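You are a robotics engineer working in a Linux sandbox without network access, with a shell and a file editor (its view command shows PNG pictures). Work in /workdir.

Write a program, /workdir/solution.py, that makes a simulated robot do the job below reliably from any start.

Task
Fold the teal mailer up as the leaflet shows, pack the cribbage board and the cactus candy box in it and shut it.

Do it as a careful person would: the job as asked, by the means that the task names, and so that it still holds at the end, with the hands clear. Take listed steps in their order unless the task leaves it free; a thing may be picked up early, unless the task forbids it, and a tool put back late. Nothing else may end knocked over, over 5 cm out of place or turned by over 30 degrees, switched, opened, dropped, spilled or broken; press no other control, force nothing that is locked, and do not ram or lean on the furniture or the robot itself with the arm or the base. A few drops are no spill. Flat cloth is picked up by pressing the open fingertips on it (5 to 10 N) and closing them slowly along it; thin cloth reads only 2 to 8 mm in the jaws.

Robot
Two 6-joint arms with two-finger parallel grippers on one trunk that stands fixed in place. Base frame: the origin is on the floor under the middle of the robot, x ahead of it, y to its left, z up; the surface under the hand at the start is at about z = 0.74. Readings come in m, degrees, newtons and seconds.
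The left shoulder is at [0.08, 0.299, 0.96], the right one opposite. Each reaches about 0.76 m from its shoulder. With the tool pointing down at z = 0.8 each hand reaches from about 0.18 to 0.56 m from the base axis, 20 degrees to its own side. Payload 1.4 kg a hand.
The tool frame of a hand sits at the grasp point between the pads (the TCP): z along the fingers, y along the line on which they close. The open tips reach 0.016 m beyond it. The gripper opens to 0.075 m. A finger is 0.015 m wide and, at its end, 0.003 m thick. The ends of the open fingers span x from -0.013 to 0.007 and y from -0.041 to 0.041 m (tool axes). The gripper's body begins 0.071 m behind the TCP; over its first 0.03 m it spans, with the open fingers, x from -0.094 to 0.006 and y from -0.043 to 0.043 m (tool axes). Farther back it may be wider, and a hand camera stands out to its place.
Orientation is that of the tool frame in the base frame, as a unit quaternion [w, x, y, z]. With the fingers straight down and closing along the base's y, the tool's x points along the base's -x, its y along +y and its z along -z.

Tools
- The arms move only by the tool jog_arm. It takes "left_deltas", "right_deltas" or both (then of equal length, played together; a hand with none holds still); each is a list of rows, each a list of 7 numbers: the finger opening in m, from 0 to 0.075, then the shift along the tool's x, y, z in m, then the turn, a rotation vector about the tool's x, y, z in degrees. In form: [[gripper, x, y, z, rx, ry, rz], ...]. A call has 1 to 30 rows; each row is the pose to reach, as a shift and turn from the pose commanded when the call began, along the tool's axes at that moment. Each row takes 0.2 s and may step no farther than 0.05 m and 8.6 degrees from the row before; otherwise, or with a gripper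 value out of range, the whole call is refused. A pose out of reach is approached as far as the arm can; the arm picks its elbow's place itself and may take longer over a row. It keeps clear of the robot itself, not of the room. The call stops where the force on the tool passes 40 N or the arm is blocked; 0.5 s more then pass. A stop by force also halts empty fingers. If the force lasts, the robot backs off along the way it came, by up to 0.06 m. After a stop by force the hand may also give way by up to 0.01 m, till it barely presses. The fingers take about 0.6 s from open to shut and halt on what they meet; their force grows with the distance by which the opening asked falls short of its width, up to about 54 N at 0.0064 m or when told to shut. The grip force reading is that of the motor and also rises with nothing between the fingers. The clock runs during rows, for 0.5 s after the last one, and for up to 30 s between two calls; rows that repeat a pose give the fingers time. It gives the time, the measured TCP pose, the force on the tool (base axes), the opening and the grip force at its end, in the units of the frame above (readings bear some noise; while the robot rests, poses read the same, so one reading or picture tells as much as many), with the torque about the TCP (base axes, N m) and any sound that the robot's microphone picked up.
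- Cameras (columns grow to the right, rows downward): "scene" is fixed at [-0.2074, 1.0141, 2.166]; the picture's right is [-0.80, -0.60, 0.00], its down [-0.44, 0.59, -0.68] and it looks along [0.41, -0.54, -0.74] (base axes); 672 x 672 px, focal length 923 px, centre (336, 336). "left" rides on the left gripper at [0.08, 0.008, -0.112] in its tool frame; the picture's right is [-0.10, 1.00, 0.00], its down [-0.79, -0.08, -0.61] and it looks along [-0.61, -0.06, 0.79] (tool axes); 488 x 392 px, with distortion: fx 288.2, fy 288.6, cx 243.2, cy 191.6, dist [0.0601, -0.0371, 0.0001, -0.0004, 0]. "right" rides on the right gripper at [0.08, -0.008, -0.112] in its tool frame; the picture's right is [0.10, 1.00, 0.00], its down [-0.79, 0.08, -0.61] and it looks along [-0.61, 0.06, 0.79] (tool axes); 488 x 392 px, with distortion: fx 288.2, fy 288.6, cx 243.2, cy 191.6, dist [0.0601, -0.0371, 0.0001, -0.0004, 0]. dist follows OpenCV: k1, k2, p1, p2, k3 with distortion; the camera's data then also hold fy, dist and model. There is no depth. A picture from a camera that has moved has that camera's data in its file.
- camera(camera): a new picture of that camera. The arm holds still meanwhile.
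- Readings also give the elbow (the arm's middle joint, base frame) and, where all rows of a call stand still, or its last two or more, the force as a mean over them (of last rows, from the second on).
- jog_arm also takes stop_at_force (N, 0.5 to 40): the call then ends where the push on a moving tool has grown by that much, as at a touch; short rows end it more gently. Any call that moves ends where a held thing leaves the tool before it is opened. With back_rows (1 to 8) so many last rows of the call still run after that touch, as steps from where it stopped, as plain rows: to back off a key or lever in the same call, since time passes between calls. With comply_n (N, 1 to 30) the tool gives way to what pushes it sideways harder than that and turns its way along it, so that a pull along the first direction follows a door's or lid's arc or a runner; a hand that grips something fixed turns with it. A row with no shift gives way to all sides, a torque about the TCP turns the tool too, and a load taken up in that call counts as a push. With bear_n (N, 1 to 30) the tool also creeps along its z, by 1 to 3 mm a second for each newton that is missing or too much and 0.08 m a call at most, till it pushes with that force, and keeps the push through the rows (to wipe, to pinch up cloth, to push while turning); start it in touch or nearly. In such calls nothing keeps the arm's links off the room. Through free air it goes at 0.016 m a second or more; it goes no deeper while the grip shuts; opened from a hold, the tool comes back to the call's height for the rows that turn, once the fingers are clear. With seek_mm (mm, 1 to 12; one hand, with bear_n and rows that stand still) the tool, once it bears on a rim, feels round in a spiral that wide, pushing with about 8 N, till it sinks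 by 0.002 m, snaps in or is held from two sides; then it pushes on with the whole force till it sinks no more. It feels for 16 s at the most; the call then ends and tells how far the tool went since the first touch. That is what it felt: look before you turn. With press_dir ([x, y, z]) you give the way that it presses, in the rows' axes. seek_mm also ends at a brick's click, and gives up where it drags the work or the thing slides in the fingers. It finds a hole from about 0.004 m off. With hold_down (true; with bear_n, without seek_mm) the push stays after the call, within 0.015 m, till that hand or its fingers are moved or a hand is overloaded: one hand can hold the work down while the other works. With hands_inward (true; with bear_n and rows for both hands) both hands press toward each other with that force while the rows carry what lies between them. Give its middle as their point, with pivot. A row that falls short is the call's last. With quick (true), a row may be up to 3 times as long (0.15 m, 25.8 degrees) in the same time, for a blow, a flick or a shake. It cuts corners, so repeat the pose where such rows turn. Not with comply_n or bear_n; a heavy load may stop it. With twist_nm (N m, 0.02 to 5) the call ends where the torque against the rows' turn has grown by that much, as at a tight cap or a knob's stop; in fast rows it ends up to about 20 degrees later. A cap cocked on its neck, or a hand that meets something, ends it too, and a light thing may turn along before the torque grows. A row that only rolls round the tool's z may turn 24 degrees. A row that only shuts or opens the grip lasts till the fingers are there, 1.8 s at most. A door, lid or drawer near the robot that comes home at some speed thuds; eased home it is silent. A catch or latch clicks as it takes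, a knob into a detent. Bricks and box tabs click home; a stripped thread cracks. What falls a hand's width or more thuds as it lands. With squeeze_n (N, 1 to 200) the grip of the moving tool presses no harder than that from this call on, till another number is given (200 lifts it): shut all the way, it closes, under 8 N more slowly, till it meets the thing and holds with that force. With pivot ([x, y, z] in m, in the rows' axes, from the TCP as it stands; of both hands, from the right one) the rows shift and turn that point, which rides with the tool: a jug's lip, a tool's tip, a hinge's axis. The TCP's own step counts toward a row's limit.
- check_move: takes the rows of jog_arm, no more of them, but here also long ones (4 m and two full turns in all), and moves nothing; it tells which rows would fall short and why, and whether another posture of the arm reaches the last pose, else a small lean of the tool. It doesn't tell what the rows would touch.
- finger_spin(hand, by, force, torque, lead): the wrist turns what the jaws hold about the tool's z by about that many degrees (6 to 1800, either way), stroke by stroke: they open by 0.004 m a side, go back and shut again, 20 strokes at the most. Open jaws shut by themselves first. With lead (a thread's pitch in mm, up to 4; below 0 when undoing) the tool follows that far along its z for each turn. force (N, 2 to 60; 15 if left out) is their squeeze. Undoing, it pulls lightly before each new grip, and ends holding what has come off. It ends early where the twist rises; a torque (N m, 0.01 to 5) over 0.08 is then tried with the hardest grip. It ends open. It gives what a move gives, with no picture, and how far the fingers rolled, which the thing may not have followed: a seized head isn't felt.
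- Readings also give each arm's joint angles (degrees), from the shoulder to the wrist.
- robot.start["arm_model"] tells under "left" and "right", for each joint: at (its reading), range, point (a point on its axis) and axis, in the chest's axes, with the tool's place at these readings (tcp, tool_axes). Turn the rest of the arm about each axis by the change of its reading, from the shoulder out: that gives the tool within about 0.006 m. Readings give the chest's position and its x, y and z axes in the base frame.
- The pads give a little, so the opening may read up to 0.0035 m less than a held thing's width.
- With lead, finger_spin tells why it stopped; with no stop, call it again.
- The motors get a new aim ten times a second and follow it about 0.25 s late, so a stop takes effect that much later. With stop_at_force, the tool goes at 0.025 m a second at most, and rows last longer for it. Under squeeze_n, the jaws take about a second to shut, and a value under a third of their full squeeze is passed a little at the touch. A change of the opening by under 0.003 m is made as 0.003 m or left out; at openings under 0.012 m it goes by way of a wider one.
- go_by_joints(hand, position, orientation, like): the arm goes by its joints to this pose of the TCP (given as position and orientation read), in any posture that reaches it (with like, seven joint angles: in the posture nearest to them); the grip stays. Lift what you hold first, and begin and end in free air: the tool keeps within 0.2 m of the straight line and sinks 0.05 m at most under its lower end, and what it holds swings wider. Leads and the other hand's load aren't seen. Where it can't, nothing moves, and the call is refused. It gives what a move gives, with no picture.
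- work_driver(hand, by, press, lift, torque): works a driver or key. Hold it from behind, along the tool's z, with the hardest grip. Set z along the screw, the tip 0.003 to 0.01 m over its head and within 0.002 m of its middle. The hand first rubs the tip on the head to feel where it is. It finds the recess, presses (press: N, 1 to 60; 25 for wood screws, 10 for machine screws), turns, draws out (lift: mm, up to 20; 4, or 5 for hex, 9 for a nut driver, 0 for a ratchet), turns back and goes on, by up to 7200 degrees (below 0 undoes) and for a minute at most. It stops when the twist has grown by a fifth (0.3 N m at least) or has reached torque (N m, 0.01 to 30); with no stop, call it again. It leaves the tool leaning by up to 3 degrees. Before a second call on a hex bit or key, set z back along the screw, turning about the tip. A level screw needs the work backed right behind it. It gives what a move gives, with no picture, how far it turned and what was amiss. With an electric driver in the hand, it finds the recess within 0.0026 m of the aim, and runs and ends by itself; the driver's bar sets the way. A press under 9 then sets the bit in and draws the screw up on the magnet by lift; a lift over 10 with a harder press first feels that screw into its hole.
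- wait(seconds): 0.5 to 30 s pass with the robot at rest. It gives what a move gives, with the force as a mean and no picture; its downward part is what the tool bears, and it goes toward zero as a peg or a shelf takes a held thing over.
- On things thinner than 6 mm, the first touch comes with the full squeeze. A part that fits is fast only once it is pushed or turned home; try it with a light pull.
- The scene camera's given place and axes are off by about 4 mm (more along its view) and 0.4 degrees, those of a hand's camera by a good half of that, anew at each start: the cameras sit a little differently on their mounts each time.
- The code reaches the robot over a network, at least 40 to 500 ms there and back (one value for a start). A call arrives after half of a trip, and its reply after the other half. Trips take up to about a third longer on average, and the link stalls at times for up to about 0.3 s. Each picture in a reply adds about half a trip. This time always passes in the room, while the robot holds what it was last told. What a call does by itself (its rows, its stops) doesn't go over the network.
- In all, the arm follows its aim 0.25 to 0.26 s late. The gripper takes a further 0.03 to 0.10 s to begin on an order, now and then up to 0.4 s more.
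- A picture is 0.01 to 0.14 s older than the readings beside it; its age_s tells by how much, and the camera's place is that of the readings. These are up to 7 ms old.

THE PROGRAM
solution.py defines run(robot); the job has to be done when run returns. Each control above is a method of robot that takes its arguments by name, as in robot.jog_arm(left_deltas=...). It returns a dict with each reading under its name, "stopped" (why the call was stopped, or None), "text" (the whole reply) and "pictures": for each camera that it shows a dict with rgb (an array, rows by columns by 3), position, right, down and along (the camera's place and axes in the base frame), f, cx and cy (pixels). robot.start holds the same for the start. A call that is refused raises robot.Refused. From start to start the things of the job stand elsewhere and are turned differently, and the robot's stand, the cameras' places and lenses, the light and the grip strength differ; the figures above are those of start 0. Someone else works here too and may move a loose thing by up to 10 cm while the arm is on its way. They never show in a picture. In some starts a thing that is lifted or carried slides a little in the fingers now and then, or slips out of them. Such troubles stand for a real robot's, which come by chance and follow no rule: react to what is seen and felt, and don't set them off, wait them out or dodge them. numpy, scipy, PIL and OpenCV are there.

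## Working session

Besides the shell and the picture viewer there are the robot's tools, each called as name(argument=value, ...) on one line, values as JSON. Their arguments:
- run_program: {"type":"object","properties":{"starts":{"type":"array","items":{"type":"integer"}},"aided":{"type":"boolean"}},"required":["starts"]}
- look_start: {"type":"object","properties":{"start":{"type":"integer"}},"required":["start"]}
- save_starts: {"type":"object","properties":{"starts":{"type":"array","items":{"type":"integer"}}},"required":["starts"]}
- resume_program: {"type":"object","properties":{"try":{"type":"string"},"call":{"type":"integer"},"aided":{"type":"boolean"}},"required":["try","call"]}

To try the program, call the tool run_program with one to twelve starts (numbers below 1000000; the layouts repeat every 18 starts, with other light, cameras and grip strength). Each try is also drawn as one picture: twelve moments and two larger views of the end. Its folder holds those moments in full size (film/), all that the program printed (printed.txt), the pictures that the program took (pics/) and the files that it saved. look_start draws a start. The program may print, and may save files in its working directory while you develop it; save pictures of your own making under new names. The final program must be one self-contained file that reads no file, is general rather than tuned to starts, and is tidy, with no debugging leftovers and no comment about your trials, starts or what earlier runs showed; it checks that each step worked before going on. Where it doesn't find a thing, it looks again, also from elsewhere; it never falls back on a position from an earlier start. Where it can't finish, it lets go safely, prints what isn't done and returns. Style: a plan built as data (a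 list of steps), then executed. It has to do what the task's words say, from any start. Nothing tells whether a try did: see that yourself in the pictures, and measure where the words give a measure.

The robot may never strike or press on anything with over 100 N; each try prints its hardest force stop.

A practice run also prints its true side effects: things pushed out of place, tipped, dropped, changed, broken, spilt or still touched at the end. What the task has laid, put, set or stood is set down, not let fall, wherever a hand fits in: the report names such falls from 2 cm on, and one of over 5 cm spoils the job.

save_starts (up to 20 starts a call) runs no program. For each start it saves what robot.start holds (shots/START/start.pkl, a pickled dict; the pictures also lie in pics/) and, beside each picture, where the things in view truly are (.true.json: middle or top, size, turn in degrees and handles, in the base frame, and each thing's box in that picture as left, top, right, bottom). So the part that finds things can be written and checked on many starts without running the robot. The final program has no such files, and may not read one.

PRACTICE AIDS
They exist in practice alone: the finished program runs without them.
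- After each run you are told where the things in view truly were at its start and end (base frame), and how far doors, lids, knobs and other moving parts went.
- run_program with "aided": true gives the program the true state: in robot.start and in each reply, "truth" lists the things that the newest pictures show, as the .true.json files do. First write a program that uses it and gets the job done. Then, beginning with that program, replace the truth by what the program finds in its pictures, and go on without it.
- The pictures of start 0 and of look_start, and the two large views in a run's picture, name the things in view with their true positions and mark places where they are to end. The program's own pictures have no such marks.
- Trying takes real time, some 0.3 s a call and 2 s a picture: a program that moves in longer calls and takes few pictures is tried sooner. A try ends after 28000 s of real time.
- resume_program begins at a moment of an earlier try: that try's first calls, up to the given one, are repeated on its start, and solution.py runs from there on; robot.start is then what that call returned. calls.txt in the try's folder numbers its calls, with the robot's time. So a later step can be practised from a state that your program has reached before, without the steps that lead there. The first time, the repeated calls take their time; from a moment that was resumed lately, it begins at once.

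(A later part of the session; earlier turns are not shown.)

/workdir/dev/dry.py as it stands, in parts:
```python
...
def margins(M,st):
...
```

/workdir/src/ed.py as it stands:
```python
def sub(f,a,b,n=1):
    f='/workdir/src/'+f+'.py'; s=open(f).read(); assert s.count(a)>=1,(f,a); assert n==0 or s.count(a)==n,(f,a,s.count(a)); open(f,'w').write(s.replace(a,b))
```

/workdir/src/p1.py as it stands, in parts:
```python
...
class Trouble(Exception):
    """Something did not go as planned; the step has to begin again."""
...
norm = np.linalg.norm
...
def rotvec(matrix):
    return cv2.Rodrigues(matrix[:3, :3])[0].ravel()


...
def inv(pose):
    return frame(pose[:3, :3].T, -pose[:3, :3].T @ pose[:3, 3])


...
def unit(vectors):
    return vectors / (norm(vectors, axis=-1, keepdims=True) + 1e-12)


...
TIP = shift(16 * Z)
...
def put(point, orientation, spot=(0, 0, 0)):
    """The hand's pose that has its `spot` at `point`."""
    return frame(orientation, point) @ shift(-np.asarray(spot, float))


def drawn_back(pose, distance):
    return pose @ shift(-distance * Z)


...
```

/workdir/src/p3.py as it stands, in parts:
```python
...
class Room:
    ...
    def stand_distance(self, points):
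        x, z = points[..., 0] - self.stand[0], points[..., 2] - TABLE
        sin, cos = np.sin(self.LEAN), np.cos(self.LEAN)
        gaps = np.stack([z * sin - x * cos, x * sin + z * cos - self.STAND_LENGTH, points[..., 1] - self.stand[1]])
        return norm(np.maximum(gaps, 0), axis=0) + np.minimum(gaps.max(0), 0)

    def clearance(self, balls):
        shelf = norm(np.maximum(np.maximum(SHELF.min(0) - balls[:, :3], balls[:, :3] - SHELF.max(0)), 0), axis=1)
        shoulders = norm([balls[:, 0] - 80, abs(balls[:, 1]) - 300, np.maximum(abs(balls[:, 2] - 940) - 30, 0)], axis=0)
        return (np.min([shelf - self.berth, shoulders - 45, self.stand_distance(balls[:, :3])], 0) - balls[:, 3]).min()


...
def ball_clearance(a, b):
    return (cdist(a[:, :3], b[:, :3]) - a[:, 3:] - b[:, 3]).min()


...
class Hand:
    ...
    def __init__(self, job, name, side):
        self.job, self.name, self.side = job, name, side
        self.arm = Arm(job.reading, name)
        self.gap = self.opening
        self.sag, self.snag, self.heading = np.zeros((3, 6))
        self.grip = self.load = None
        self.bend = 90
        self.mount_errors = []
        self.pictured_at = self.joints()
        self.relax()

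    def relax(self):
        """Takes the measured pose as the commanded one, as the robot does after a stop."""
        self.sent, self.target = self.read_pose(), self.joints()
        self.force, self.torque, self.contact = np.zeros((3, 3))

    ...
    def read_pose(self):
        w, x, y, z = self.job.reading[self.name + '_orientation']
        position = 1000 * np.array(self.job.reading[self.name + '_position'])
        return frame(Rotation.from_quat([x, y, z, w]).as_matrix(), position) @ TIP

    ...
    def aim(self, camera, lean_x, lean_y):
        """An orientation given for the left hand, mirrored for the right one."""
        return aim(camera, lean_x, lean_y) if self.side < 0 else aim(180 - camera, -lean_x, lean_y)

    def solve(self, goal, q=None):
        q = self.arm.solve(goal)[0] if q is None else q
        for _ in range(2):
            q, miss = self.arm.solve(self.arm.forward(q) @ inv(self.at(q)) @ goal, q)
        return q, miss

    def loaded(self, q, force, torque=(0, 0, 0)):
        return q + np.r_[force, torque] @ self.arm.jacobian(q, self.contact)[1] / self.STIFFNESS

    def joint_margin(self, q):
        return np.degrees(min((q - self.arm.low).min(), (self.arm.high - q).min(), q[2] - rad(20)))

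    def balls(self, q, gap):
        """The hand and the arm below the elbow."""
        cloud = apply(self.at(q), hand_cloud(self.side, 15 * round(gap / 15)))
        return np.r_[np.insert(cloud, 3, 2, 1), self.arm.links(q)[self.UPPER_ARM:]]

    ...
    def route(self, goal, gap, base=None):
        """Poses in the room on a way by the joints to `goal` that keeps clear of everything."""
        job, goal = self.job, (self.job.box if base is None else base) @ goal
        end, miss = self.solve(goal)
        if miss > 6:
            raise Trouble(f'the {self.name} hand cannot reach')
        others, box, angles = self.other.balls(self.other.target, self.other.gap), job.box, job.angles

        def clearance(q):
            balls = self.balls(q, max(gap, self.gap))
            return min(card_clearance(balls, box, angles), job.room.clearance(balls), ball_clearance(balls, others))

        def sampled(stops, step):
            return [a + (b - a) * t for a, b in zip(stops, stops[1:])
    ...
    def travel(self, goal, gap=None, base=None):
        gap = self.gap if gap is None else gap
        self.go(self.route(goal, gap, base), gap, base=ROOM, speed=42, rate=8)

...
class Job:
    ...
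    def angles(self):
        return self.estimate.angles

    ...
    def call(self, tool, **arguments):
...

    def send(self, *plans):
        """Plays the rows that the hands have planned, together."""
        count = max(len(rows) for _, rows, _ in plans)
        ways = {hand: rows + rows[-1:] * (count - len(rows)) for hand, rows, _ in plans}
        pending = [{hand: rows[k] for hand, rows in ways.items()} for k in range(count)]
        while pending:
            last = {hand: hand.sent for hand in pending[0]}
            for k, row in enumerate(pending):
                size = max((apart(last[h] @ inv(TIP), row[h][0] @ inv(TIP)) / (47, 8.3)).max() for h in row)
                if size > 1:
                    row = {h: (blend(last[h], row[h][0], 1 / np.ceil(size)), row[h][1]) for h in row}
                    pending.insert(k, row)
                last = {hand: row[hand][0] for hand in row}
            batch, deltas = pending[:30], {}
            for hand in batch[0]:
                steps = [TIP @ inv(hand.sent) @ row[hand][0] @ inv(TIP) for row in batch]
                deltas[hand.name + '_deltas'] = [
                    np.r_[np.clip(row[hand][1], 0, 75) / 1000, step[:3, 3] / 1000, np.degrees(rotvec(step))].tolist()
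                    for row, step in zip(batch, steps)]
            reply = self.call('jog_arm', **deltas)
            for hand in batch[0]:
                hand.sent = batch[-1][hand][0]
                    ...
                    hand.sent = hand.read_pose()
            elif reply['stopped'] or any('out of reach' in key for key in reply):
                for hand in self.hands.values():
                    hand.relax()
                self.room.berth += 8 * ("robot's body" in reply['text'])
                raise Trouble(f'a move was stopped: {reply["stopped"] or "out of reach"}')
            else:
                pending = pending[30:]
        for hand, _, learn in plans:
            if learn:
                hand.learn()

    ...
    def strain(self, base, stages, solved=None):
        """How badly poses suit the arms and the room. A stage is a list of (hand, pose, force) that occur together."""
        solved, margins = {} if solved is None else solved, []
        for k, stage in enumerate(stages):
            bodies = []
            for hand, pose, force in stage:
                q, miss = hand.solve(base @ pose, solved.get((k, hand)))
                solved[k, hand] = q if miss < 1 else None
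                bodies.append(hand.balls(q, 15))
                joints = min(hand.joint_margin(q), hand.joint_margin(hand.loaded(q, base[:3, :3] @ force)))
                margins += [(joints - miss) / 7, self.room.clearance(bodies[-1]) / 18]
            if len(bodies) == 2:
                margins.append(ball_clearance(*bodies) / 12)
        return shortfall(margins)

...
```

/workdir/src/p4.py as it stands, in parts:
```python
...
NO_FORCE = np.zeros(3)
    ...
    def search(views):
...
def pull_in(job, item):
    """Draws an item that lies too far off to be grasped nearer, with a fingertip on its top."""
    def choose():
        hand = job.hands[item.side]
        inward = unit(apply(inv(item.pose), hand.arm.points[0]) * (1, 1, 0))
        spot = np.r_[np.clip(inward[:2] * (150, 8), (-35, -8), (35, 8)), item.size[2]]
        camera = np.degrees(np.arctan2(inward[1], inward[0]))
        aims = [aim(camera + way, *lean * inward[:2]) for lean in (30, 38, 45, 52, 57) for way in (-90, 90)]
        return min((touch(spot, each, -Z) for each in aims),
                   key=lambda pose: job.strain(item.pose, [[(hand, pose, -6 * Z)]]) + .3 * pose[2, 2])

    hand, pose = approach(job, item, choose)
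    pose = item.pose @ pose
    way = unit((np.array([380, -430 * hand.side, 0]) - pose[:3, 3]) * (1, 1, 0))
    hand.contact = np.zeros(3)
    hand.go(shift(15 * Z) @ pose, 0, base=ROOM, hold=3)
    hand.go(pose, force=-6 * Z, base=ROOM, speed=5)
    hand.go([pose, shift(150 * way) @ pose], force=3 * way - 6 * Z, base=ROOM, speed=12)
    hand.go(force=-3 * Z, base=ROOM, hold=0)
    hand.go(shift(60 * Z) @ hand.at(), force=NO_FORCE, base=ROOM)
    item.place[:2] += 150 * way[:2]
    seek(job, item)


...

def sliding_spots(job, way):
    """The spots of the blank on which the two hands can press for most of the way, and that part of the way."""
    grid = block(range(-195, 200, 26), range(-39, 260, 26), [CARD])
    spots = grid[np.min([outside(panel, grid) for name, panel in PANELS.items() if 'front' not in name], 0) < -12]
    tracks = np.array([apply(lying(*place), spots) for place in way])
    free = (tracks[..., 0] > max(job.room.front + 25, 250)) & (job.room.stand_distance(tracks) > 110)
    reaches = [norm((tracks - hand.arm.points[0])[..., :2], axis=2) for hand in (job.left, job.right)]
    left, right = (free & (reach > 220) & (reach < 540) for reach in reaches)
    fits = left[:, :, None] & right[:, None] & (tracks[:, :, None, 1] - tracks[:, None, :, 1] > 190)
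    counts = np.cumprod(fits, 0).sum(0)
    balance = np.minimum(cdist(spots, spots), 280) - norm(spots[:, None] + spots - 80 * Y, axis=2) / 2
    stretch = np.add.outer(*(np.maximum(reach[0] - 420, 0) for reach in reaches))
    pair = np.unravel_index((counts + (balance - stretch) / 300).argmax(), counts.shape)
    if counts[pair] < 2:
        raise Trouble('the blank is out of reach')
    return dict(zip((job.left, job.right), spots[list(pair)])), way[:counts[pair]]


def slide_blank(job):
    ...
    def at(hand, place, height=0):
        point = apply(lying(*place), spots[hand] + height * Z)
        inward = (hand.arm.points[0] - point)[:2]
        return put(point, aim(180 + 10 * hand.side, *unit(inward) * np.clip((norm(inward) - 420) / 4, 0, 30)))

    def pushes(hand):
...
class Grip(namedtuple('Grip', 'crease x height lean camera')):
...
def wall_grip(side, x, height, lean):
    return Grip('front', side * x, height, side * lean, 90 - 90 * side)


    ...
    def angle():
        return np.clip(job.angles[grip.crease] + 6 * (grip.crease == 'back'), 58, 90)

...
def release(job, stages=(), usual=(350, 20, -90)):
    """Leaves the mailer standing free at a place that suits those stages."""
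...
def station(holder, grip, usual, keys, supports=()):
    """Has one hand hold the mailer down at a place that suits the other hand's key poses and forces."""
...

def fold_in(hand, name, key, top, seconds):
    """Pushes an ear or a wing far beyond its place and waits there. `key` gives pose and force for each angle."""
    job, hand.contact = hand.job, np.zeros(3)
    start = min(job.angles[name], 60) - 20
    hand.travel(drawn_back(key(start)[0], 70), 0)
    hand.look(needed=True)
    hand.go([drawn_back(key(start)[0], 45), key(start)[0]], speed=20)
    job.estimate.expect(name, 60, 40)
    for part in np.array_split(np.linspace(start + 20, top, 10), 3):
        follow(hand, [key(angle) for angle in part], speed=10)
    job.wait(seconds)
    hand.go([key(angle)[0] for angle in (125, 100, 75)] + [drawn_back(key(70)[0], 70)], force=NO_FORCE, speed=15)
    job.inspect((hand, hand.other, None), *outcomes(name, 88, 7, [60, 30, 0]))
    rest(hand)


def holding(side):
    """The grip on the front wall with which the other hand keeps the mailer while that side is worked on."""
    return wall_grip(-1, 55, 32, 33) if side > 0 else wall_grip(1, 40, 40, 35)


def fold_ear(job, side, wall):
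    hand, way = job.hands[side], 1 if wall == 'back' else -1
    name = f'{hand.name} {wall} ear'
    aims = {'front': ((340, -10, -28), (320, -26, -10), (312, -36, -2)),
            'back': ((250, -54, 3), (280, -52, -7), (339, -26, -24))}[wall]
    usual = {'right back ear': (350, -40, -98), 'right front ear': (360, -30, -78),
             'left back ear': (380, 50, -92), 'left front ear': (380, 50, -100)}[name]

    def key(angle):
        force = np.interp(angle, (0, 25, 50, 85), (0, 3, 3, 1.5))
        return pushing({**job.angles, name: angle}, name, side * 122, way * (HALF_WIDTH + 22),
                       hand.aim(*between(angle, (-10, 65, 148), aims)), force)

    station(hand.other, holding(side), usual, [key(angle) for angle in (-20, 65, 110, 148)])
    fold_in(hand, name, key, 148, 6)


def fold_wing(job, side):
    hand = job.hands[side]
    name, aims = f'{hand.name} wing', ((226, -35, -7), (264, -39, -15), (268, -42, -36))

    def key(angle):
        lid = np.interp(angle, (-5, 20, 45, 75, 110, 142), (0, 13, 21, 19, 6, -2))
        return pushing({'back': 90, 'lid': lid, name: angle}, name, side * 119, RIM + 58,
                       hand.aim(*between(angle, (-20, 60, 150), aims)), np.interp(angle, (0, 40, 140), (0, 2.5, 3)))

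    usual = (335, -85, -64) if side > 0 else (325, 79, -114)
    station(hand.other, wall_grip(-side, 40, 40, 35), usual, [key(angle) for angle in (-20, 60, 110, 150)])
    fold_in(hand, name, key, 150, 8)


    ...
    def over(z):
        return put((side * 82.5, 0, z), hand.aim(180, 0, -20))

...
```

```bash
cd /workdir && cat src/ed.py && cat > /tmp/e1.py <<'EOF'
exec(open('src/ed.py').read())
# --- hands
sub('p3', '''        self.gap = self.opening
        self.sag''', '''        self.sent, self.sent_gap = self.read_pose(), self.opening
        self.sag''')
sub('p3', '''        """Takes the measured pose as the commanded one, as the robot does after a stop."""
        self.sent, self.target = self.read_pose(), self.joints()
''', '''        """Forgets what was planned and takes the measured pose as the one at which to stand."""
        self.target, self.gap = self.joints(), self.sent_gap
''')
sub('p3', '''        end, miss = self.solve(goal)
        if miss > 6:
''', '''        end, miss = self.solve(goal)
        if miss > 20:
''')
old = open('src/p3.py').read()
a, b = old.index("            batch, deltas = pending[:30], {}"), old.index("        for hand, _, learn in plans:")
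sub('p3', old[a:b], '''            reply = self.play(pending[:30])
            if not reply['stopped']:
                pending = pending[30:]
                continue
            still = {hand: (hand.sent, hand.gap) for hand in self.hands.values()}
            for hand in self.hands.values():
                hand.sent = hand.read_pose()
            if 'held thing' not in reply['text'] or any(hand.load for hand in ways):
                self.give_up(f'a move was stopped: {reply["stopped"]}')
            row = int(re.search(r'stopped in row (\\d+)', reply['text']).group(1))
            pending = [{**still, **rest} for rest in pending[min(row, len(pending) - 1):]]
''')
sub('p3', '''    def send(self, *plans):
''', '''    def give_up(self, why):
        for hand in self.hands.values():
            hand.relax()
        raise Trouble(why)

    def play(self, rows):
        """One call of the robot for rows of {hand: (pose, gap)}, if it can follow them all."""
        deltas = {}
        for hand in rows[0]:
            steps = [TIP @ inv(hand.sent) @ row[hand][0] @ inv(TIP) for row in rows]
            deltas[hand.name + '_deltas'] = [
                np.r_[np.clip(row[hand][1], 0, 75) / 1000, step[:3, 3] / 1000, np.degrees(rotvec(step))].tolist()
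                for row, step in zip(rows, steps)]
        if objection := re.search(r'row \\d+: ([^;]*); short by', self.call('check_move', **deltas)['text']):
            self.room.berth += 6
            self.give_up(objection.group(1))
        reply = self.call('jog_arm', **deltas)
        for hand in rows[0]:
            hand.sent, hand.sent_gap = rows[-1][hand]
        return reply

    def send(self, *plans):
''')
sub('p3', '''                bodies.append(hand.balls(q, 15))
                joints = min(hand.joint_margin(q), hand.joint_margin(hand.loaded(q, base[:3, :3] @ force)))
                margins += [(joints - miss) / 7, self.room.clearance(bodies[-1]) / 18]
            if len(bodies) == 2:
                margins.append(ball_clearance(*bodies) / 12)
''', '''                bodies.append(hand.balls(q, 15))
                joints = min(hand.joint_margin(q), hand.joint_margin(hand.loaded(q, base[:3, :3] @ force)))
                margins += [(joints - miss) / 7, self.room.clearance(bodies[-1]) / 18]
            if len(bodies) == 2:
                margins.append((ball_clearance(*bodies) - self.room.berth) / 12)
''')
# --- sliding
sub('p4', '''def sliding_spots(job, way):
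''', '''def sliding_lean(hand, points):
    """A hand that slides the blank leans toward its shoulder, the more the farther it reaches."""
    inward = (hand.arm.points[0] - points)[..., :2]
    return unit(inward) * np.clip((norm(inward, axis=-1, keepdims=True) - 420) / 4, 0, 30)


def sliding_spots(job, way):
''')
sub('p4', '''    free = (tracks[..., 0] > max(job.room.front + 25, 250)) & (job.room.stand_distance(tracks) > 110)
    reaches = [norm((tracks - hand.arm.points[0])[..., :2], axis=2) for hand in (job.left, job.right)]
    left, right = (free & (reach > 220) & (reach < 540) for reach in reaches)
''', '''    free = (tracks[..., 0] > job.room.front + 25) & (job.room.stand_distance(tracks) > 110)
    reaches = [norm((tracks - hand.arm.points[0])[..., :2], axis=2) for hand in (job.left, job.right)]
    nearest = [275 + job.room.berth - 2.8 * sliding_lean(hand, tracks)[..., 0] for hand in (job.left, job.right)]
    left, right = (free & (reach > 220) & (reach < 540) & (tracks[..., 0] > x) for reach, x in zip(reaches, nearest))
''')
sub('p4', '''        inward = (hand.arm.points[0] - point)[:2]
        return put(point, aim(180 + 10 * hand.side, *unit(inward) * np.clip((norm(inward) - 420) / 4, 0, 30)))
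''', '''        return put(point, aim(180 + 10 * hand.side, *sliding_lean(hand, point)))
''')
# --- ears and wings
sub('p4', '''def fold_in(hand, name, key, top, seconds):
    """Pushes an ear or a wing far beyond its place and waits there. `key` gives pose and force for each angle."""
    job, hand.contact = hand.job, np.zeros(3)
    start = min(job.angles[name], 60) - 20
''', '''def fold_in(hand, name, key, grip, usual, top, seconds):
    """Pushes an ear or a wing far beyond its place and waits there. `key` gives pose and force for each angle."""
    job, hand.contact = hand.job, np.zeros(3)
    start = min(job.angles[name], 60) - 20
    station(hand.other, grip, usual, [(drawn_back(key(start)[0], 60), NO_FORCE), *map(key, (start, 62, 110, top))])
''')
sub('p4', '''    station(hand.other, holding(side), usual, [key(angle) for angle in (-20, 65, 110, 148)])
    fold_in(hand, name, key, 148, 6)
''', '''    fold_in(hand, name, key, holding(side), usual, 148, 6)
''')
sub('p4', '''    station(hand.other, wall_grip(-side, 40, 40, 35), usual, [key(angle) for angle in (-20, 60, 110, 150)])
    fold_in(hand, name, key, 150, 8)
''', '''    fold_in(hand, name, key, wall_grip(-side, 40, 40, 35), usual, 150, 8)
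''')
sub('p4', '''    hand.contact = np.zeros(3)
    hand.travel(over(100), 0)
''', '''    hand.contact = np.zeros(3)
    if side < 0:
        release(job, [[(hand, over(z), -16 * Z)] for z in (68, 100)])
    hand.travel(over(100), 0)
''')
EOF
python3 /tmp/e1.py && grep -n "truth\|_S\['n'\]" src/devwrap.py | head -20; W=260 ./lg 106_start2 81 106
```

```text
def sub(f,a,b,n=1):
    f='/workdir/src/'+f+'.py'; s=open(f).read(); assert s.count(a)>=1,(f,a); assert n==0 or s.count(a)==n,(f,a,s.count(a)); open(f,'w').write(s.replace(a,b))
7:_S = dict(truth={}, n=0, shown={}, log=None, M=None, nview=0)
16:def _ta(): return {c: _S['truth']['teal mailer ' + n]['now'] for c, n in _TN.items() if 'teal mailer ' + n in _S['truth']}
18:    t = _S['truth'].get(n)
32:    _S['n'] += 1
34:    for t in r.get('truth', []): _S['truth'][t['name']] = t
35:    ex = {a: b for a, b in r.items() if not a.startswith(('left_', 'right_', 'chest')) and a not in ('text', 'time', 'truth', 'pictures') and b and 'joints allow' not in a and 'stops so far' not in a}
43:        rec[hand] = dict(side=hand.side, n=_S['n'], cmd=np.array(qs), q0=hand.joints(), target=hand.target, heading=hand.heading, sag=hand.sag, snag=hand.snag, learn=learn, force=hand.force, grip=bool(hand.grip), load=bool(hand.load), who=_caller())
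47:            for hand, r in rec.items(): _pk.dump(dict(r, q=hand.joints(), n1=_S['n'], F=job.reading[hand.name + '_wrist_force'], T=job.reading[hand.name + '_torque']), f)
49:        o = f"  {_S['n']} {_caller()}"
57:            t = np.r_[t, _S['truth']['teal mailer']['tilt']]
62:    v = _view0(job, hand, reply); v.n = _S['n']; return v
69:    with open(f"looks/{_S['n']:03d}_{kind}.pkl", 'wb') as f: _pk.dump(dict(job=_pack(job), views=vs, truth=dict(_S['truth']), **k), f)
77:    _log(f"  {_S['n']} LOOK {''.join(v.hand.name[0] if v.hand else 's' for v in views)} {'' if ok else 'BAD '}{_S['fit'][0]:.0f}/{_S['fit'][1]:.0f} {d} {_state(job)}")
93:    o = f"  {_S['n']} ITEM {item.name[:5]} {len(views)}v " + (_f(item.place) if ok else 'NOT FOUND')
104:    return _copy.deepcopy(dict(hands=h, arms={s: hand.arm.__dict__ for s, hand in job.hands.items()}, est=job.estimate.__dict__, room=job.room.__dict__, done=job.done, n=_S['n'], truth=_S['truth'],
106:                reading={k: v for k, v in job.reading.items() if k not in ('pictures', 'arm_model', 'truth')}))
116:    _S['n'] = d['n']; _S['truth'] = d['truth']
123:    _log(f"== {name} | call {_S['n']} t={job.reading['time']:.0f} real={_time.time() - _S['t0']:.0f} cpu={_time.process_time():.0f} | {_state(job)}")
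147:        for t in robot.start.get('truth', []): _S['truth'][t['name']] = t
81 LOOK lr 240/252 l[-1 -3 0] r[0 -4 0] box[376 67 -74] err[2 3 0] fr=24
  inspect fr21>24 240/252
== lift the front wall | call 81 t=109 real=83 cpu=13 | box[376 67 -74] err[2 3 0] fr=24
82 stand_on_base |l[-24 -36 7] e[1 2 0] F[-1 0 0] g74.8/0 
83 stand_on_base |l[-23 -39 1] e[2 -1 -2] F[0 0 20] g74.8/0 
84 pinch_front_wall |l[-23 -37 2] e[2 0 -1] F[0 -4 20] g74.5/0 
85 pinch_front_wall |l[-22 -34 2] e[3 0 -1] F[0 -4 18] g64.8/7 fr=27
86 roll_up |l[-22 -37 1] e[3 3 -1] F[-1 -2 18] g59.7/5 fr=47
87 roll_up |l[-22 -36 0] e[3 4 -2] F[0 -3 17] g55.9/1 fr=63
88 roll_up |l[-22 -35 -2] e[2 5 -2] F[1 -2 18] g52.4/0 fr=78
89 roll_up |l[-22 -37 1] e[3 -2 0] F[1 1 8] g52.7/1 fr=59
90 roll_up |l[-22 -47 4] e[3 -5 0] F[2 0 8] g74.2/0 fr=37
91 roll_up |l[-26 -41 9] e[-1 0 -2] F[1 1 -1] g74.5/0 
93 LOOK lr 227/243 l[1 0 0] r[1 1 0] box[376 68 -74] err[2 4 0] fr=38
  inspect fr35>38 227/243
== raise the front wall | call 93 t=126 real=95 cpu=14 | box[376 68 -74] err[2 4 0] fr=38
94 stand_on_base |l[-25 -45 7] e[0 -2 0] F[1 0 0] g74.5/0 
95 stand_on_base |l[-25 -48 2] e[0 -5 -1] F[-2 0 15] g74.5/0 
96 raise_front_wall |l[-26 -38 2] e[-1 -5 -1] F[-1 -2 15] g54.5/0 
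  ! {'stopped': 'stopped in row 3 (left hand): the force on the tool passed its limit at 40 N (the readings are from after the stop); the commanded pose is now the measured one', 'stopped in row 3 (left hand)': 'the force on the tool passed its limit at 40 N (
97 raise_front_wall |l[-25 -72 5] e[0 0 0] F[1 -1 1] g34.6/1 M[370 62 -74 0] fr=59
TROUBLE a move was stopped: stopped in row 3 (left hand): the force on the tool passed its limit at 40 N (the readings are from after the stop); the commanded pose is now the measured one
#   a move was stopped: stopped in row 3 (left hand): the force on the tool passed its limit at 40 N (the readings are from after the stop); the commanded pose is now the measured one
98 clear_hands |l[-25 -72 5] e[1 1 1] F[0 0 1] g35.1/3 
99 clear_hands |l[-25 -72 5] e[1 1 0] F[-1 -1 1] g60.2/0 M[374 63 -74 0] fr=38
100 clear_hands |l[-25 -68 76] e[0 0 2] F[0 0 0] g60.2/0 
101 clear_hands |r[339 -191 190] e[-1 -1 1] F[1 1 -1] 
102 rest |l[-258 -14 190] e[-1 1 0] F[0 1 1] g60.2/0 
103 rest |r[338 -190 193] e[-1 -2 3] F[0 -1 -1] 
106 LOOK lrs 540/574 l[0 -1 1] r[0 -1 0] box[377 67 -74] err[2 4 0] fr=38
  inspect  540/574 |  540/574 |  540/574 |  540/574
== lift the front wall | call 106 t=142 real=108 cpu=18 | box[377 67 -74] err[2 4 0] fr=38
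```

```bash
cd /workdir && for f in runs/10[0-6]_start*/log.txt; do echo -n "$(echo $f | cut -d/ -f2): "; grep -E "^== (lift the front|raise the front|make the front)" $f | sed -E 's/== (.)[^|]*\|.*fr=([0-9()]+).*/\1\2/; s/== (.).*/\10/' | tr '\n' ' '; echo; grep -A9 "^== raise the front" $f | grep -E "stand_on_base|raise_front" | sed -E 's/ +([0-9]+) [a-z_]+:[0-9]+ \|l\[[-0-9]+ ([-0-9]+) ([-0-9]+)\] e\[[-0-9]+ ([-0-9]+) [-0-9]+\] F\[[-0-9]+ ([-0-9]+) ([-0-9]+)\] g([0-9.]+\/[0-9]+) ?(M[^]]*\])? ?(fr=[0-9]+)?.*/e\4 F\5,\6 g\7 \9;/' | tr '\n' ' '; echo; done 2>/dev/null | grep -v ': $' | grep -v '^$' | cut -c1-330
```

```text
106_start0: l0 l7 l19 l31 r41 m59 
e2 F0,-0 g74.9/0 ; e-5 F0,15 g74.9/1 ; e-6 F-0,14 g52.8/0 ; e-4 F-1,14 g34.9/1 fr=61; e-6 F-1,12 g16.0/2 fr=83; e-9 F-1,12 g2.6/30 fr=101; e-7 F-4,9 g2.2/55 fr=110; e-5 F-0,5 g2.2/54 fr=91; e-3 F-0,2 g30.1/0 fr=68; 
106_start1: l0 l8 l20 l32 r45 m57 
e2 F0,-0 g74.8/0 ; e-2 F-0,16 g74.8/0 ; e-3 F-1,16 g49.8/0 ; e-3 F-2,15 g33.0/1 fr=63; e-5 F-1,15 g16.6/1 fr=82; e-7 F-1,14 g2.1/53 fr=100; e-3 F-1,11 g2.2/53 fr=108; e-0 F-0,6 g2.1/53 fr=89; e-2 F-1,5 g30.0/0 fr=66; 
106_start2: l0 l10 l24 r38 l38 r44 m58 
e-2 F-0,-0 g74.5/0 ; e-5 F-0,15 g74.5/0 ; e-5 F-2,15 g54.5/0 ; e0 F-1,1 g34.6/1 fr=59; e-1 F1,-0 g74.8/0 ; e-4 F-1,16 g74.8/0 ; e-4 F-2,17 g50.8/0 ; e-2 F-1,15 g33.5/0 fr=63; e-4 F-1,15 g15.4/1 fr=83; e-7 F-1,16 g2.4/26 fr=100; e-6 F-3,11 g2.7/28 fr=109; e-6 F-1,7 g2.4/26 fr=91; e-7 F0,0 g30.5/0 fr=62; 
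106_start3: l0 l3 l7 l9 l22 l33 r42 m58 
e2 F1,-1 g74.9/0 ; e-1 F1,13 g74.9/0 ; e-5 F-2,13 g52.1/0 ; e-4 F0,12 g34.0/1 fr=62; e-7 F-1,13 g16.8/1 fr=82; e-11 F-1,13 g3.0/9 fr=100; e-10 F-3,8 g3.0/11 fr=109; e-8 F-2,7 g2.6/9 fr=91; e-6 F-2,4 g29.7/0 fr=67; 
106_start5: l0 l6 l9 l23 l34 r42 m59 
e1 F0,-0 g74.9/0 ; e-4 F-0,16 g74.9/0 ; e-4 F-2,16 g51.9/0 ; e-2 F-1,13 g33.5/0 fr=62; e-4 F1,15 g17.5/1 fr=81; e-7 F0,14 g2.3/25 fr=100; e-6 F-3,9 g2.7/25 fr=109; e-6 F-1,5 g2.3/24 fr=91; e-7 F1,0 g30.4/0 fr=62; 
```

```bash
cd /workdir && W=230 ./lg 106_start0 131 157; W=230 ./lg 106_start2 150 174 | grep -E "follow|raise_back|LOOK" | tail -12
```

```text
131 LOOK lr 229/237 l[1 0 -1] r[1 3 0] box[378 63 -68] err[1 -1 0] fr=81
  inspect fr81>81 229/237 | fr60>60 232/306
== raise the back wall | call 131 t=265 real=175 cpu=21 | box[378 63 -68] err[1 -1 0] fr=81
132 raise_back_wall |l[-187 216 75] e[1 2 2] F[1 -2 0] 
133 take_hold |r[31 -64 90] e[1 1 2] F[0 0 1] g30.1/0 
134 LOOK r 76/77 r[0 1 -1] box[378 63 -68] err[1 -1 0] fr=81
135 take_hold |r[29 -63 74] e[-1 0 2] F[1 0 1] g30.1/0 
136 take_hold |r[30 -57 23] e[0 -2 0] F[0 -1 1] g30.1/0 
137 take_hold |r[30 -57 22] e[0 -2 -1] F[-1 -1 2] g2.2/54 fr=81
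  place [375 60 -68] usual (375, 60, -68) strain 0.00
138 carry |r[30 -54 -1] e[0 -3 -1] F[-1 -1 4] g2.2/54 
139 carry |r[30 -55 -2] e[-2 0 -2] F[0 -3 1] g2.2/54 fr=89
140 LOOK r 48/50 r[0 -1 0] box[375 60 -68] err[0 -4 0] fr=90
141 LOOK l 68/70 l[5 -1 0] box[375 62 -67] err[0 -2 1] fr=90
142 raise_back_wall |r[34 -52 15] e[3 0 3] F[-2 0 3] g2.2/54 |l[-106 227 34] e[2 0 1] F[0 -1 1] M[376 56 -67 9] ro=3
143 raise_back_wall |l[-46 231 11] e[0 4 4] F[0 -1 1] 
144 raise_back_wall |r[34 -53 0] e[4 0 -2] F[1 -1 0] g2.2/54 M[378 55 -69 3] fr=93
145 raise_back_wall |r[32 -38 11] e[2 -5 -3] F[0 0 0] g30.1/0 fr=82
146 raise_back_wall |r[32 -38 5] e[2 -5 2] F[0 -1 4] g30.1/0 
147 raise_back_wall |r[31 -42 0] e[1 -9 -3] F[-1 0 23] g30.1/1 M[378 55 -69 0] ba=5 li=3
148 raise_back_wall |l[-59 34 53] e[-3 -14 -3] F[0 1 -1] ba=0 li=-0
150 raise_back_wall |l[-149 135 82] e[1 0 2] F[1 -1 -1] 
151 raise_back_wall |r[34 -51 85] e[3 1 0] F[-1 0 0] g40.0/0 
154 LOOK rls 348/373 l[-11 -3 0] r[-6 0 0] box[378 55 -69] err[0 0 0] fr=82
  inspect ba52>52 98/406 | ba0>0 348/373 | ba25>0 345/372
155 rest |r[327 -220 191] e[2 0 1] F[0 1 0] g40.0/0 
== raise the back wall | call 155 t=331 real=216 cpu=27 | box[378 55 -69] err[0 0 0] fr=82
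156 raise_back_wall |l[-188 214 70] e[0 0 -2] F[0 1 -1] 
157 take_hold |r[29 -65 88] e[-1 -1 0] F[1 -1 0] g30.1/0 
159 LOOK r 50/50 r[-1 2 0] box[359 63 -72] err[4 2 0] fr=90
160 LOOK l 72/72 l[3 0 -2] box[359 64 -72] err[4 3 0] fr=90
161 raise_back_wall |r[32 -50 17] e[2 0 5] F[-3 2 4] g2.2/54 |l[-106 228 33] e[2 1 0] F[-1 0 0] M[357 58 -72 10] ro=3 rt=6
162 raise_back_wall |l[-46 227 8] e[0 0 1] F[-1 -1 0] 
163 raise_back_wall |r[34 -50 1] e[5 0 -1] F[1 -2 0] g2.2/54 M[360 55 -73 4] fr=93 rt=1
164 raise_back_wall |r[31 -35 8] e[1 -2 -6] F[1 1 1] g30.0/0 fr=83
165 raise_back_wall |r[31 -36 5] e[1 -3 2] F[1 0 5] g30.0/0 
166 raise_back_wall |r[31 -39 1] e[1 -6 -2] F[1 0 23] g30.0/0 M[360 55 -73 0] ba=6 li=4
167 raise_back_wall |l[-56 53 55] e[1 4 -2] F[1 4 0] ba=97 li=0
169 raise_back_wall |l[-151 135 79] e[-1 0 -1] F[0 -2 0] ba=49
170 raise_back_wall |r[34 -50 86] e[3 -2 -1] F[0 0 -1] g40.2/0 
173 LOOK rls 427/477 l[-8 -2 -1] r[-5 -1 -1] box[363 60 -72] err[3 5 1] fr=81 ba=49
```

```bash
cd /workdir && for s in 0 1 3 5; do echo "--- $s"; awk '/^== raise the back/{p=1} /^== make the back/{p=0} p' runs/106_start$s/log.txt | grep -E "raise_back|LOOK (l|rls)" | sed -E 's/raise_back_wall:[0-9]+ //; s/ g2\.[0-9]\/[0-9]+//' | cut -c1-150 | awk -v s=$s 's!=0 || NR>14'; done
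```

```text
--- 0
  166 |r[29 -52 15] e[2 0 3] F[-2 0 3] |l[-108 227 35] e[0 1 2] F[1 -1 0] M[377 54 -67 9] 
  167 |l[-46 230 8] e[0 3 2] F[0 -1 1] 
  168 |r[30 -52 -0] e[4 1 -2] F[1 -1 1] M[381 53 -69 3] fr=92
  169 |r[32 -37 11] e[2 -4 -3] F[-0 1 1] g30.1/0 fr=82
  170 |r[32 -37 5] e[2 -4 2] F[1 -0 3] g30.1/0 
  171 |r[31 -41 0] e[1 -8 -3] F[-1 0 23] g30.1/0 M[381 53 -69 0] ba=6 li=3
  172 |l[-57 53 54] e[0 4 -2] F[1 4 -0] ba=96 li=-0
  174 |l[-150 135 83] e[0 0 3] F[1 -2 1] ba=49
  175 |r[34 -50 84] e[1 3 -1] F[-0 -0 -0] g40.0/0 
  178 LOOK rls 367/405 l[-8 -2 0] r[-4 -0 -1] box[380 52 -69] err[-1 -0 0] fr=82 ba=49
--- 1
  124 |l[-182 225 79] e[6 11 6] F[1 -2 0] 
  133 LOOK l 64/66 l[4 0 -0] box[377 63 -67] err[-3 3 -0] fr=90
  134 |r[35 -53 16] e[4 2 4] F[-1 0 3] |l[-104 236 40] e[4 9 7] F[-0 -0 1] M[381 51 -67 9] ro=3 rt=5
  135 |l[-43 235 12] e[3 8 5] F[-1 -1 -0] 
  136 |r[35 -54 0] e[4 2 -2] F[1 -1 0] M[384 49 -69 4] fr=93 rt=1
  137 |r[32 -36 12] e[2 -3 -2] F[0 -0 0] g30.1/0 fr=82
  138 |r[33 -37 4] e[3 -4 1] F[1 -1 2] g30.0/0 
  139 |r[32 -39 0] e[2 -6 -3] F[-0 -1 23] g30.1/0 M[384 49 -69 0] ba=5 li=4
  140 |l[-59 39 51] e[-3 -10 -6] F[0 1 -0] ba=0 li=-1
  142 |l[-147 141 85] e[3 6 5] F[1 -2 -0] 
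  143 |r[35 -49 84] e[2 -0 -1] F[-0 -0 -0] g40.0/0 
  146 LOOK rls 596/628 l[-13 -2 -1] r[-8 1 -0] box[381 54 -69] err[-3 5 0] fr=80 rfe=-3
  148 |l[-186 218 71] e[2 5 -2] F[0 -0 -1] 
  157 LOOK l 70/71 l[2 -0 -0] box[377 58 -68] err[-2 4 -0] fr=90 rfe=-3
  158 |r[31 -53 15] e[2 -1 3] F[-2 -0 4] |l[-105 233 38] e[3 6 5] F[-1 -1 1] M[379 51 -67 9] rt=5
  159 |l[-45 230 9] e[1 3 2] F[0 -2 1] 
  160 |r[32 -52 -0] e[5 1 -2] F[1 -1 0] M[383 48 -69 4] fr=93 rt=1
  161 |r[31 -37 9] e[1 -4 -5] F[-0 1 0] g30.1/0 fr=82
  162 |r[31 -37 4] e[1 -4 1] F[0 -1 3] g30.0/0 
  163 |r[31 -39 0] e[1 -6 -3] F[-1 -1 23] g30.1/0 M[383 48 -69 0] ba=6 li=4
  164 |l[-58 54 53] e[-1 5 -4] F[1 5 -0] ba=94 li=1
  166 |l[-148 138 84] e[2 3 4] F[0 -2 0] ba=48
  167 |r[35 -48 85] e[3 0 -1] F[1 -0 -0] g40.0/0 
  170 LOOK rls 625/677 l[-8 -2 -1] r[-6 -1 -0] box[381 53 -69] err[-3 5 0] fr=80 ba=48 rfe=-2
--- 3
  185 |l[-187 220 80] e[1 6 8] F[-0 -1 1] 
  194 LOOK l 67/69 l[4 2 0] box[364 63 -72] err[8 -3 0] fr=90 lfe=2(-1) rfe=-2
  195 |r[33 -53 16] e[3 2 4] F[-1 0 3] |l[-107 227 34] e[1 -0 2] F[-1 -1 0] M[356 59 -72 9] ro=3
  196 |l[-46 229 9] e[0 3 2] F[-1 -1 1] 
  197 |r[32 -53 0] e[2 2 -1] F[2 -1 0] M[358 59 -73 3] fr=92
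  198 |r[30 -36 10] e[0 -3 -4] F[-0 0 -0] g30.0/0 fr=82
  199 |r[31 -37 4] e[1 -4 1] F[0 -1 3] g30.0/0 
  200 |r[31 -38 1] e[1 -5 -2] F[0 -0 24] g30.0/0 M[359 59 -73 0] ba=5 li=3
  201 |l[-57 52 55] e[0 3 -1] F[-1 4 -0] ba=95 li=1
  203 |l[-150 139 85] e[0 4 5] F[0 -1 0] ba=48
  204 |r[33 -48 85] e[1 0 -1] F[-0 -0 -0] g39.9/0 
  207 LOOK rls 415/459 l[-10 -3 -0] r[-5 1 -1] box[366 58 -73] err[7 -1 0] fr=82 ba=49 lfe=2(-1) rfe=-2
--- 5
  180 |l[-187 215 72] e[2 1 -1] F[0 -1 1] 
  189 LOOK l 72/74 l[4 1 2] box[375 73 -66] err[8 -2 0] fr=90
  190 |r[31 -51 17] e[1 3 5] F[-3 0 4] |l[-105 228 34] e[3 1 1] F[-1 -1 1] M[367 71 -65 9] ro=3 rt=5
  191 |l[-45 228 7] e[1 1 -0] F[0 -1 1] 
  192 |r[32 -50 2] e[3 4 0] F[1 -1 1] M[371 69 -66 4] fr=92 rt=1
  193 |r[31 -37 9] e[1 -4 -5] F[1 1 1] g30.0/0 fr=82
  194 |r[31 -36 5] e[0 -3 2] F[-0 -1 3] g30.0/0 
  195 |r[31 -38 2] e[1 -5 -1] F[1 -2 24] g30.0/0 M[372 69 -67 0] ba=6 li=3
  196 |l[-57 54 54] e[-0 5 -3] F[1 5 0] ba=96 li=-0
  198 |l[-149 136 79] e[1 1 -1] F[-1 -1 0] ba=49
  199 |r[32 -48 86] e[1 0 -2] F[1 -0 -0] g40.2/0 
  202 LOOK rls 601/675 l[-9 -4 -1] r[-5 -1 -1] box[379 69 -66] err[7 0 1] fr=80 ba=49 rfe=-2
```

```bash
cd /workdir && W=200 ./lg 106_start2 248 317 | sed -E 's/ (lbe|lfe|rbe|rfe)=[-0-9()]+//g' | grep -v "^[0-9]* \(carry\|rest\|take_hold\|station\)" | cut -c1-170
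```

```text
248 raise_flat_side |r[195 -7 5] e[0 1 -1] F[1 1 0] 
249 raise_flat_side |l[-39 50 2] e[1 -4 0] F[0 0 5] g2.2/54 M[377 36 -83 1] lt=1 ro=12 rt=7 ri=6
250 raise_flat_side |r[80 -3 107] e[2 -1 0] F[2 1 1] M[366 42 -90 1] 
251 LOOK r 108/143 r[3 9 0] box[368 48 -90] err[2 6 0] fr=83 ba=87 rt=9(7) ri=3(6)
252 raise_flat_side |r[68 -2 110] e[-2 1 5] F[1 1 2] g50.0/0 M[360 46 -94 1] rt=14 ri=12
253 raise_flat_side |r[44 0 77] e[-3 3 4] F[0 0 2] g50.2/0 rt=68
254 LOOK r 111/148 r[2 12 1] box[361 51 -93] err[1 5 1] fr=83 ba=88 fl=-3(-0) rt=68 ri=13
255 roll_side |r[39 0 58] e[-1 7 5] F[2 -1 2] g50.2/1 M[357 48 -96 1] rt=89 ri=17
256 roll_side |r[38 -2 36] e[-1 3 3] F[2 0 2] g50.2/1 ri=39
257 roll_side |r[39 -2 21] e[0 1 1] F[1 0 2] g50.2/0 ri=49
258 roll_side |r[74 -2 20] e[0 1 0] F[-1 1 0] g32.4/1 ri=64
259 LOOK r 36/68 r[1 1 1] box[363 52 -96] err[6 3 0] fr=83 ba=88 fl=-3(-0) rt=93 ri=68(64)
  ! {'stopped': 'stopped in row 6 (right hand): the held thing left the tool; the commanded pose is now the measured one', 'stopped in row 6 (right hand)': 'the held thin
261 roll_side |r[82 -2 20] e[0 1 0] F[0 1 0] g17.8/6 rt=75 ri=95
  ! {'stopped': 'stopped in row 2 (right hand): the held thing left the tool; the commanded pose is now the measured one', 'stopped in row 2 (right hand)': 'the held thin
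263 roll_side |r[84 -2 21] e[0 1 1] F[-1 1 0] g11.1/2 rt=70 ri=108
  ! {'stopped': 'stopped in row 2 (right hand): the held thing left the tool; the commanded pose is now the measured one', 'stopped in row 2 (right hand)': 'the held thin
  ! {'stopped': 'stopped in row 1 (right hand): the held thing left the tool; the commanded pose is now the measured one', 'stopped in row 1 (right hand)': 'the held thin
  ! {'stopped': 'stopped in row 1 (right hand): the held thing left the tool; the commanded pose is now the measured one', 'stopped in row 1 (right hand)': 'the held thin
  ! {'stopped': 'stopped in row 2 (right hand): the held thing left the tool; the commanded pose is now the measured one', 'stopped in row 2 (right hand)': 'the held thin
  ! {'stopped': 'stopped in row 1 (right hand): the held thing left the tool; the commanded pose is now the measured one', 'stopped in row 1 (right hand)': 'the held thin
269 roll_side |r[87 -5 18] e[3 -2 -2] F[0 0 1] g8.9/22 M[361 48 -94 0] 
270 roll_side |r[86 -5 17] e[1 -2 5] F[2 -3 4] g9.2/6 
271 roll_side |r[86 -4 17] e[2 -1 5] F[0 0 0] g26.2/0 
272 roll_side |r[83 -1 84] e[-1 2 -3] F[0 0 0] g26.2/0 
273 inspect_side |r[86 -25 120] e[1 -1 -1] F[1 1 0] g26.2/0 
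276 LOOK rls 263/290 l[6 0 1] r[1 -5 0] box[366 55 -94] err[5 6 1] fr=81 ba=87 li=3(0) rt=78(70) ri=105(109) rw=3(0)
  inspect ro90>90 rt75>78 ri105>105 264/290 | ro52>53 rt50>52 ri62>64 236/340 | ro20>20 rt3>3 ri3>3 236/371
== press the right tab home | call 277 t=472 real=409 cpu=56 | box[366 55 -94] err[5 6 1] fr=81 ba=87 li=3(0) rt=78(70) ri=105(108) rw=3(0)
278 press_tab |r[81 -2 101] e[-2 -2 1] F[1 0 0] ro=52 rt=50 ri=64
279 LOOK r 80/147 r[-1 -2 2] box[366 55 -94] err[5 6 1] fr=81 ba=87 li=3(0) ro=90(52) rt=75(50) ri=105(64)
280 press_tab |r[83 0 80] e[0 0 0] F[0 1 1] 
281 press_tab |r[84 0 71] e[1 0 3] F[0 -1 3] rt=52
282 press_tab |r[81 -2 69] e[-2 -2 1] F[0 -3 12] ri=67
283 press_tab |r[74 -3 66] e[-8 -3 -2] F[-1 -2 17] ro=59 rt=48
284 press_tab |r[84 2 98] e[1 2 -2] F[-1 0 0] ro=50 ri=64
285 inspect_side |r[82 -13 137] e[-1 1 -1] F[0 0 -1] 
288 LOOK rls 348/398 l[0 0 0] r[2 2 -1] box[365 55 -94] err[4 6 0] fr=83 ba=87 li=3(0) fl=-2 ro=49 rt=52 ri=64
  inspect ro90>94 rt75>75 ri105>105 285/392 | ro52>49 rt50>52 ri62>64 348/398 | ro20>27 rt3>3 ri3>3 279/453
== roll the right side wall over | call 289 t=494 real=435 cpu=62 | box[365 55 -94] err[3 6 0] fr=83 ba=87 li=3(0) fl=-2 ro=49 rt=52 ri=64
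  place [375 50 -90] usual (375, 50, -90) strain 0.00
292 LOOK l 46/49 l[0 2 0] box[370 51 -92] err[5 4 0] fr=83 ba=90 li=3(0) fl=-2 ro=49 rt=52 ri=64
294 raise_bent_side |r[143 -43 104] e[-2 0 3] F[0 1 0] g64.8/0 
295 LOOK r 170/199 r[2 1 0] box[370 52 -92] err[4 6 0] fr=82 ba=87 li=3(0) fl=-2 ro=49 rt=49 ri=66
296 raise_bent_side |r[70 -8 53] e[7 0 -5] F[2 -1 0] g64.8/0 ro=82 rt=51
297 LOOK r 120/152 r[-1 -1 0] box[370 51 -92] err[3 5 0] fr=81 ba=88 ro=83 rt=70(51) ri=43(63)
298 roll_side |r[44 -11 46] e[4 -4 -6] F[1 0 0] g48.3/0 rt=56 ri=74
299 roll_side |r[41 -9 29] e[2 -5 -4] F[1 -1 1] g48.3/0 ro=86 rt=60 ri=80
300 roll_side |r[42 -8 16] e[3 -5 -4] F[2 0 1] g48.3/1 
301 roll_side |r[76 -6 17] e[3 -3 -3] F[-1 0 -1] g32.9/0 rt=67 ri=91
302 LOOK r 46/54 r[-2 0 -1] box[371 50 -93] err[5 3 -1] fr=81 ba=88 ro=88 rt=82(67) ri=68(91)
303 roll_side |r[82 -5 18] e[1 -2 -2] F[0 0 -2] g16.5/1 rt=73 ri=100
304 roll_side |r[85 -5 18] e[1 -2 -2] F[-1 1 -1] g11.9/1 rt=70 ri=108
305 roll_side |r[86 -4 18] e[2 -1 -2] F[0 0 0] g9.5/2 rt=72
306 roll_side |r[85 -2 17] e[1 1 5] F[2 0 2] g9.7/3 M[369 46 -91 0] rt=75 ri=105
307 roll_side |r[85 -2 15] e[0 1 3] F[1 -1 0] g25.7/0 
308 roll_side |r[85 -2 86] e[0 1 -1] F[0 0 -1] g25.7/0 
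309 inspect_side |r[80 -21 121] e[-4 3 0] F[0 0 -1] g25.7/0 
312 LOOK rls 297/354 l[4 3 0] r[0 -5 0] box[373 51 -90] err[4 5 1] fr=81 ba=87 li=4(0) lw=2 rt=76 ri=105 rw=2
  inspect ro90>90 rt75>76 ri105>105 295/351 | ro52>56 rt50>57 ri62>72 258/365 | ro20>20 rt3>3 ri3>3 273/445
== press the right tab home | call 313 t=532 real=485 cpu=69 | box[373 51 -90] err[4 5 1] fr=81 ba=87 li=4(0) lw=2 rt=76 ri=105 rw=2
314 press_tab |r[84 0 100] e[2 0 1] F[0 0 0] 
315 LOOK r 127/158 r[-1 0 1] box[374 50 -90] err[5 4 0] fr=84 ba=87 li=3(0) lw=2 rt=76 ri=105
316 press_tab |r[84 -1 79] e[2 -1 -1] F[0 0 0] 
317 press_tab |r[82 1 70] e[-1 1 2] F[-1 0 2] ri=102
  ! {'heard': 'click'}
```

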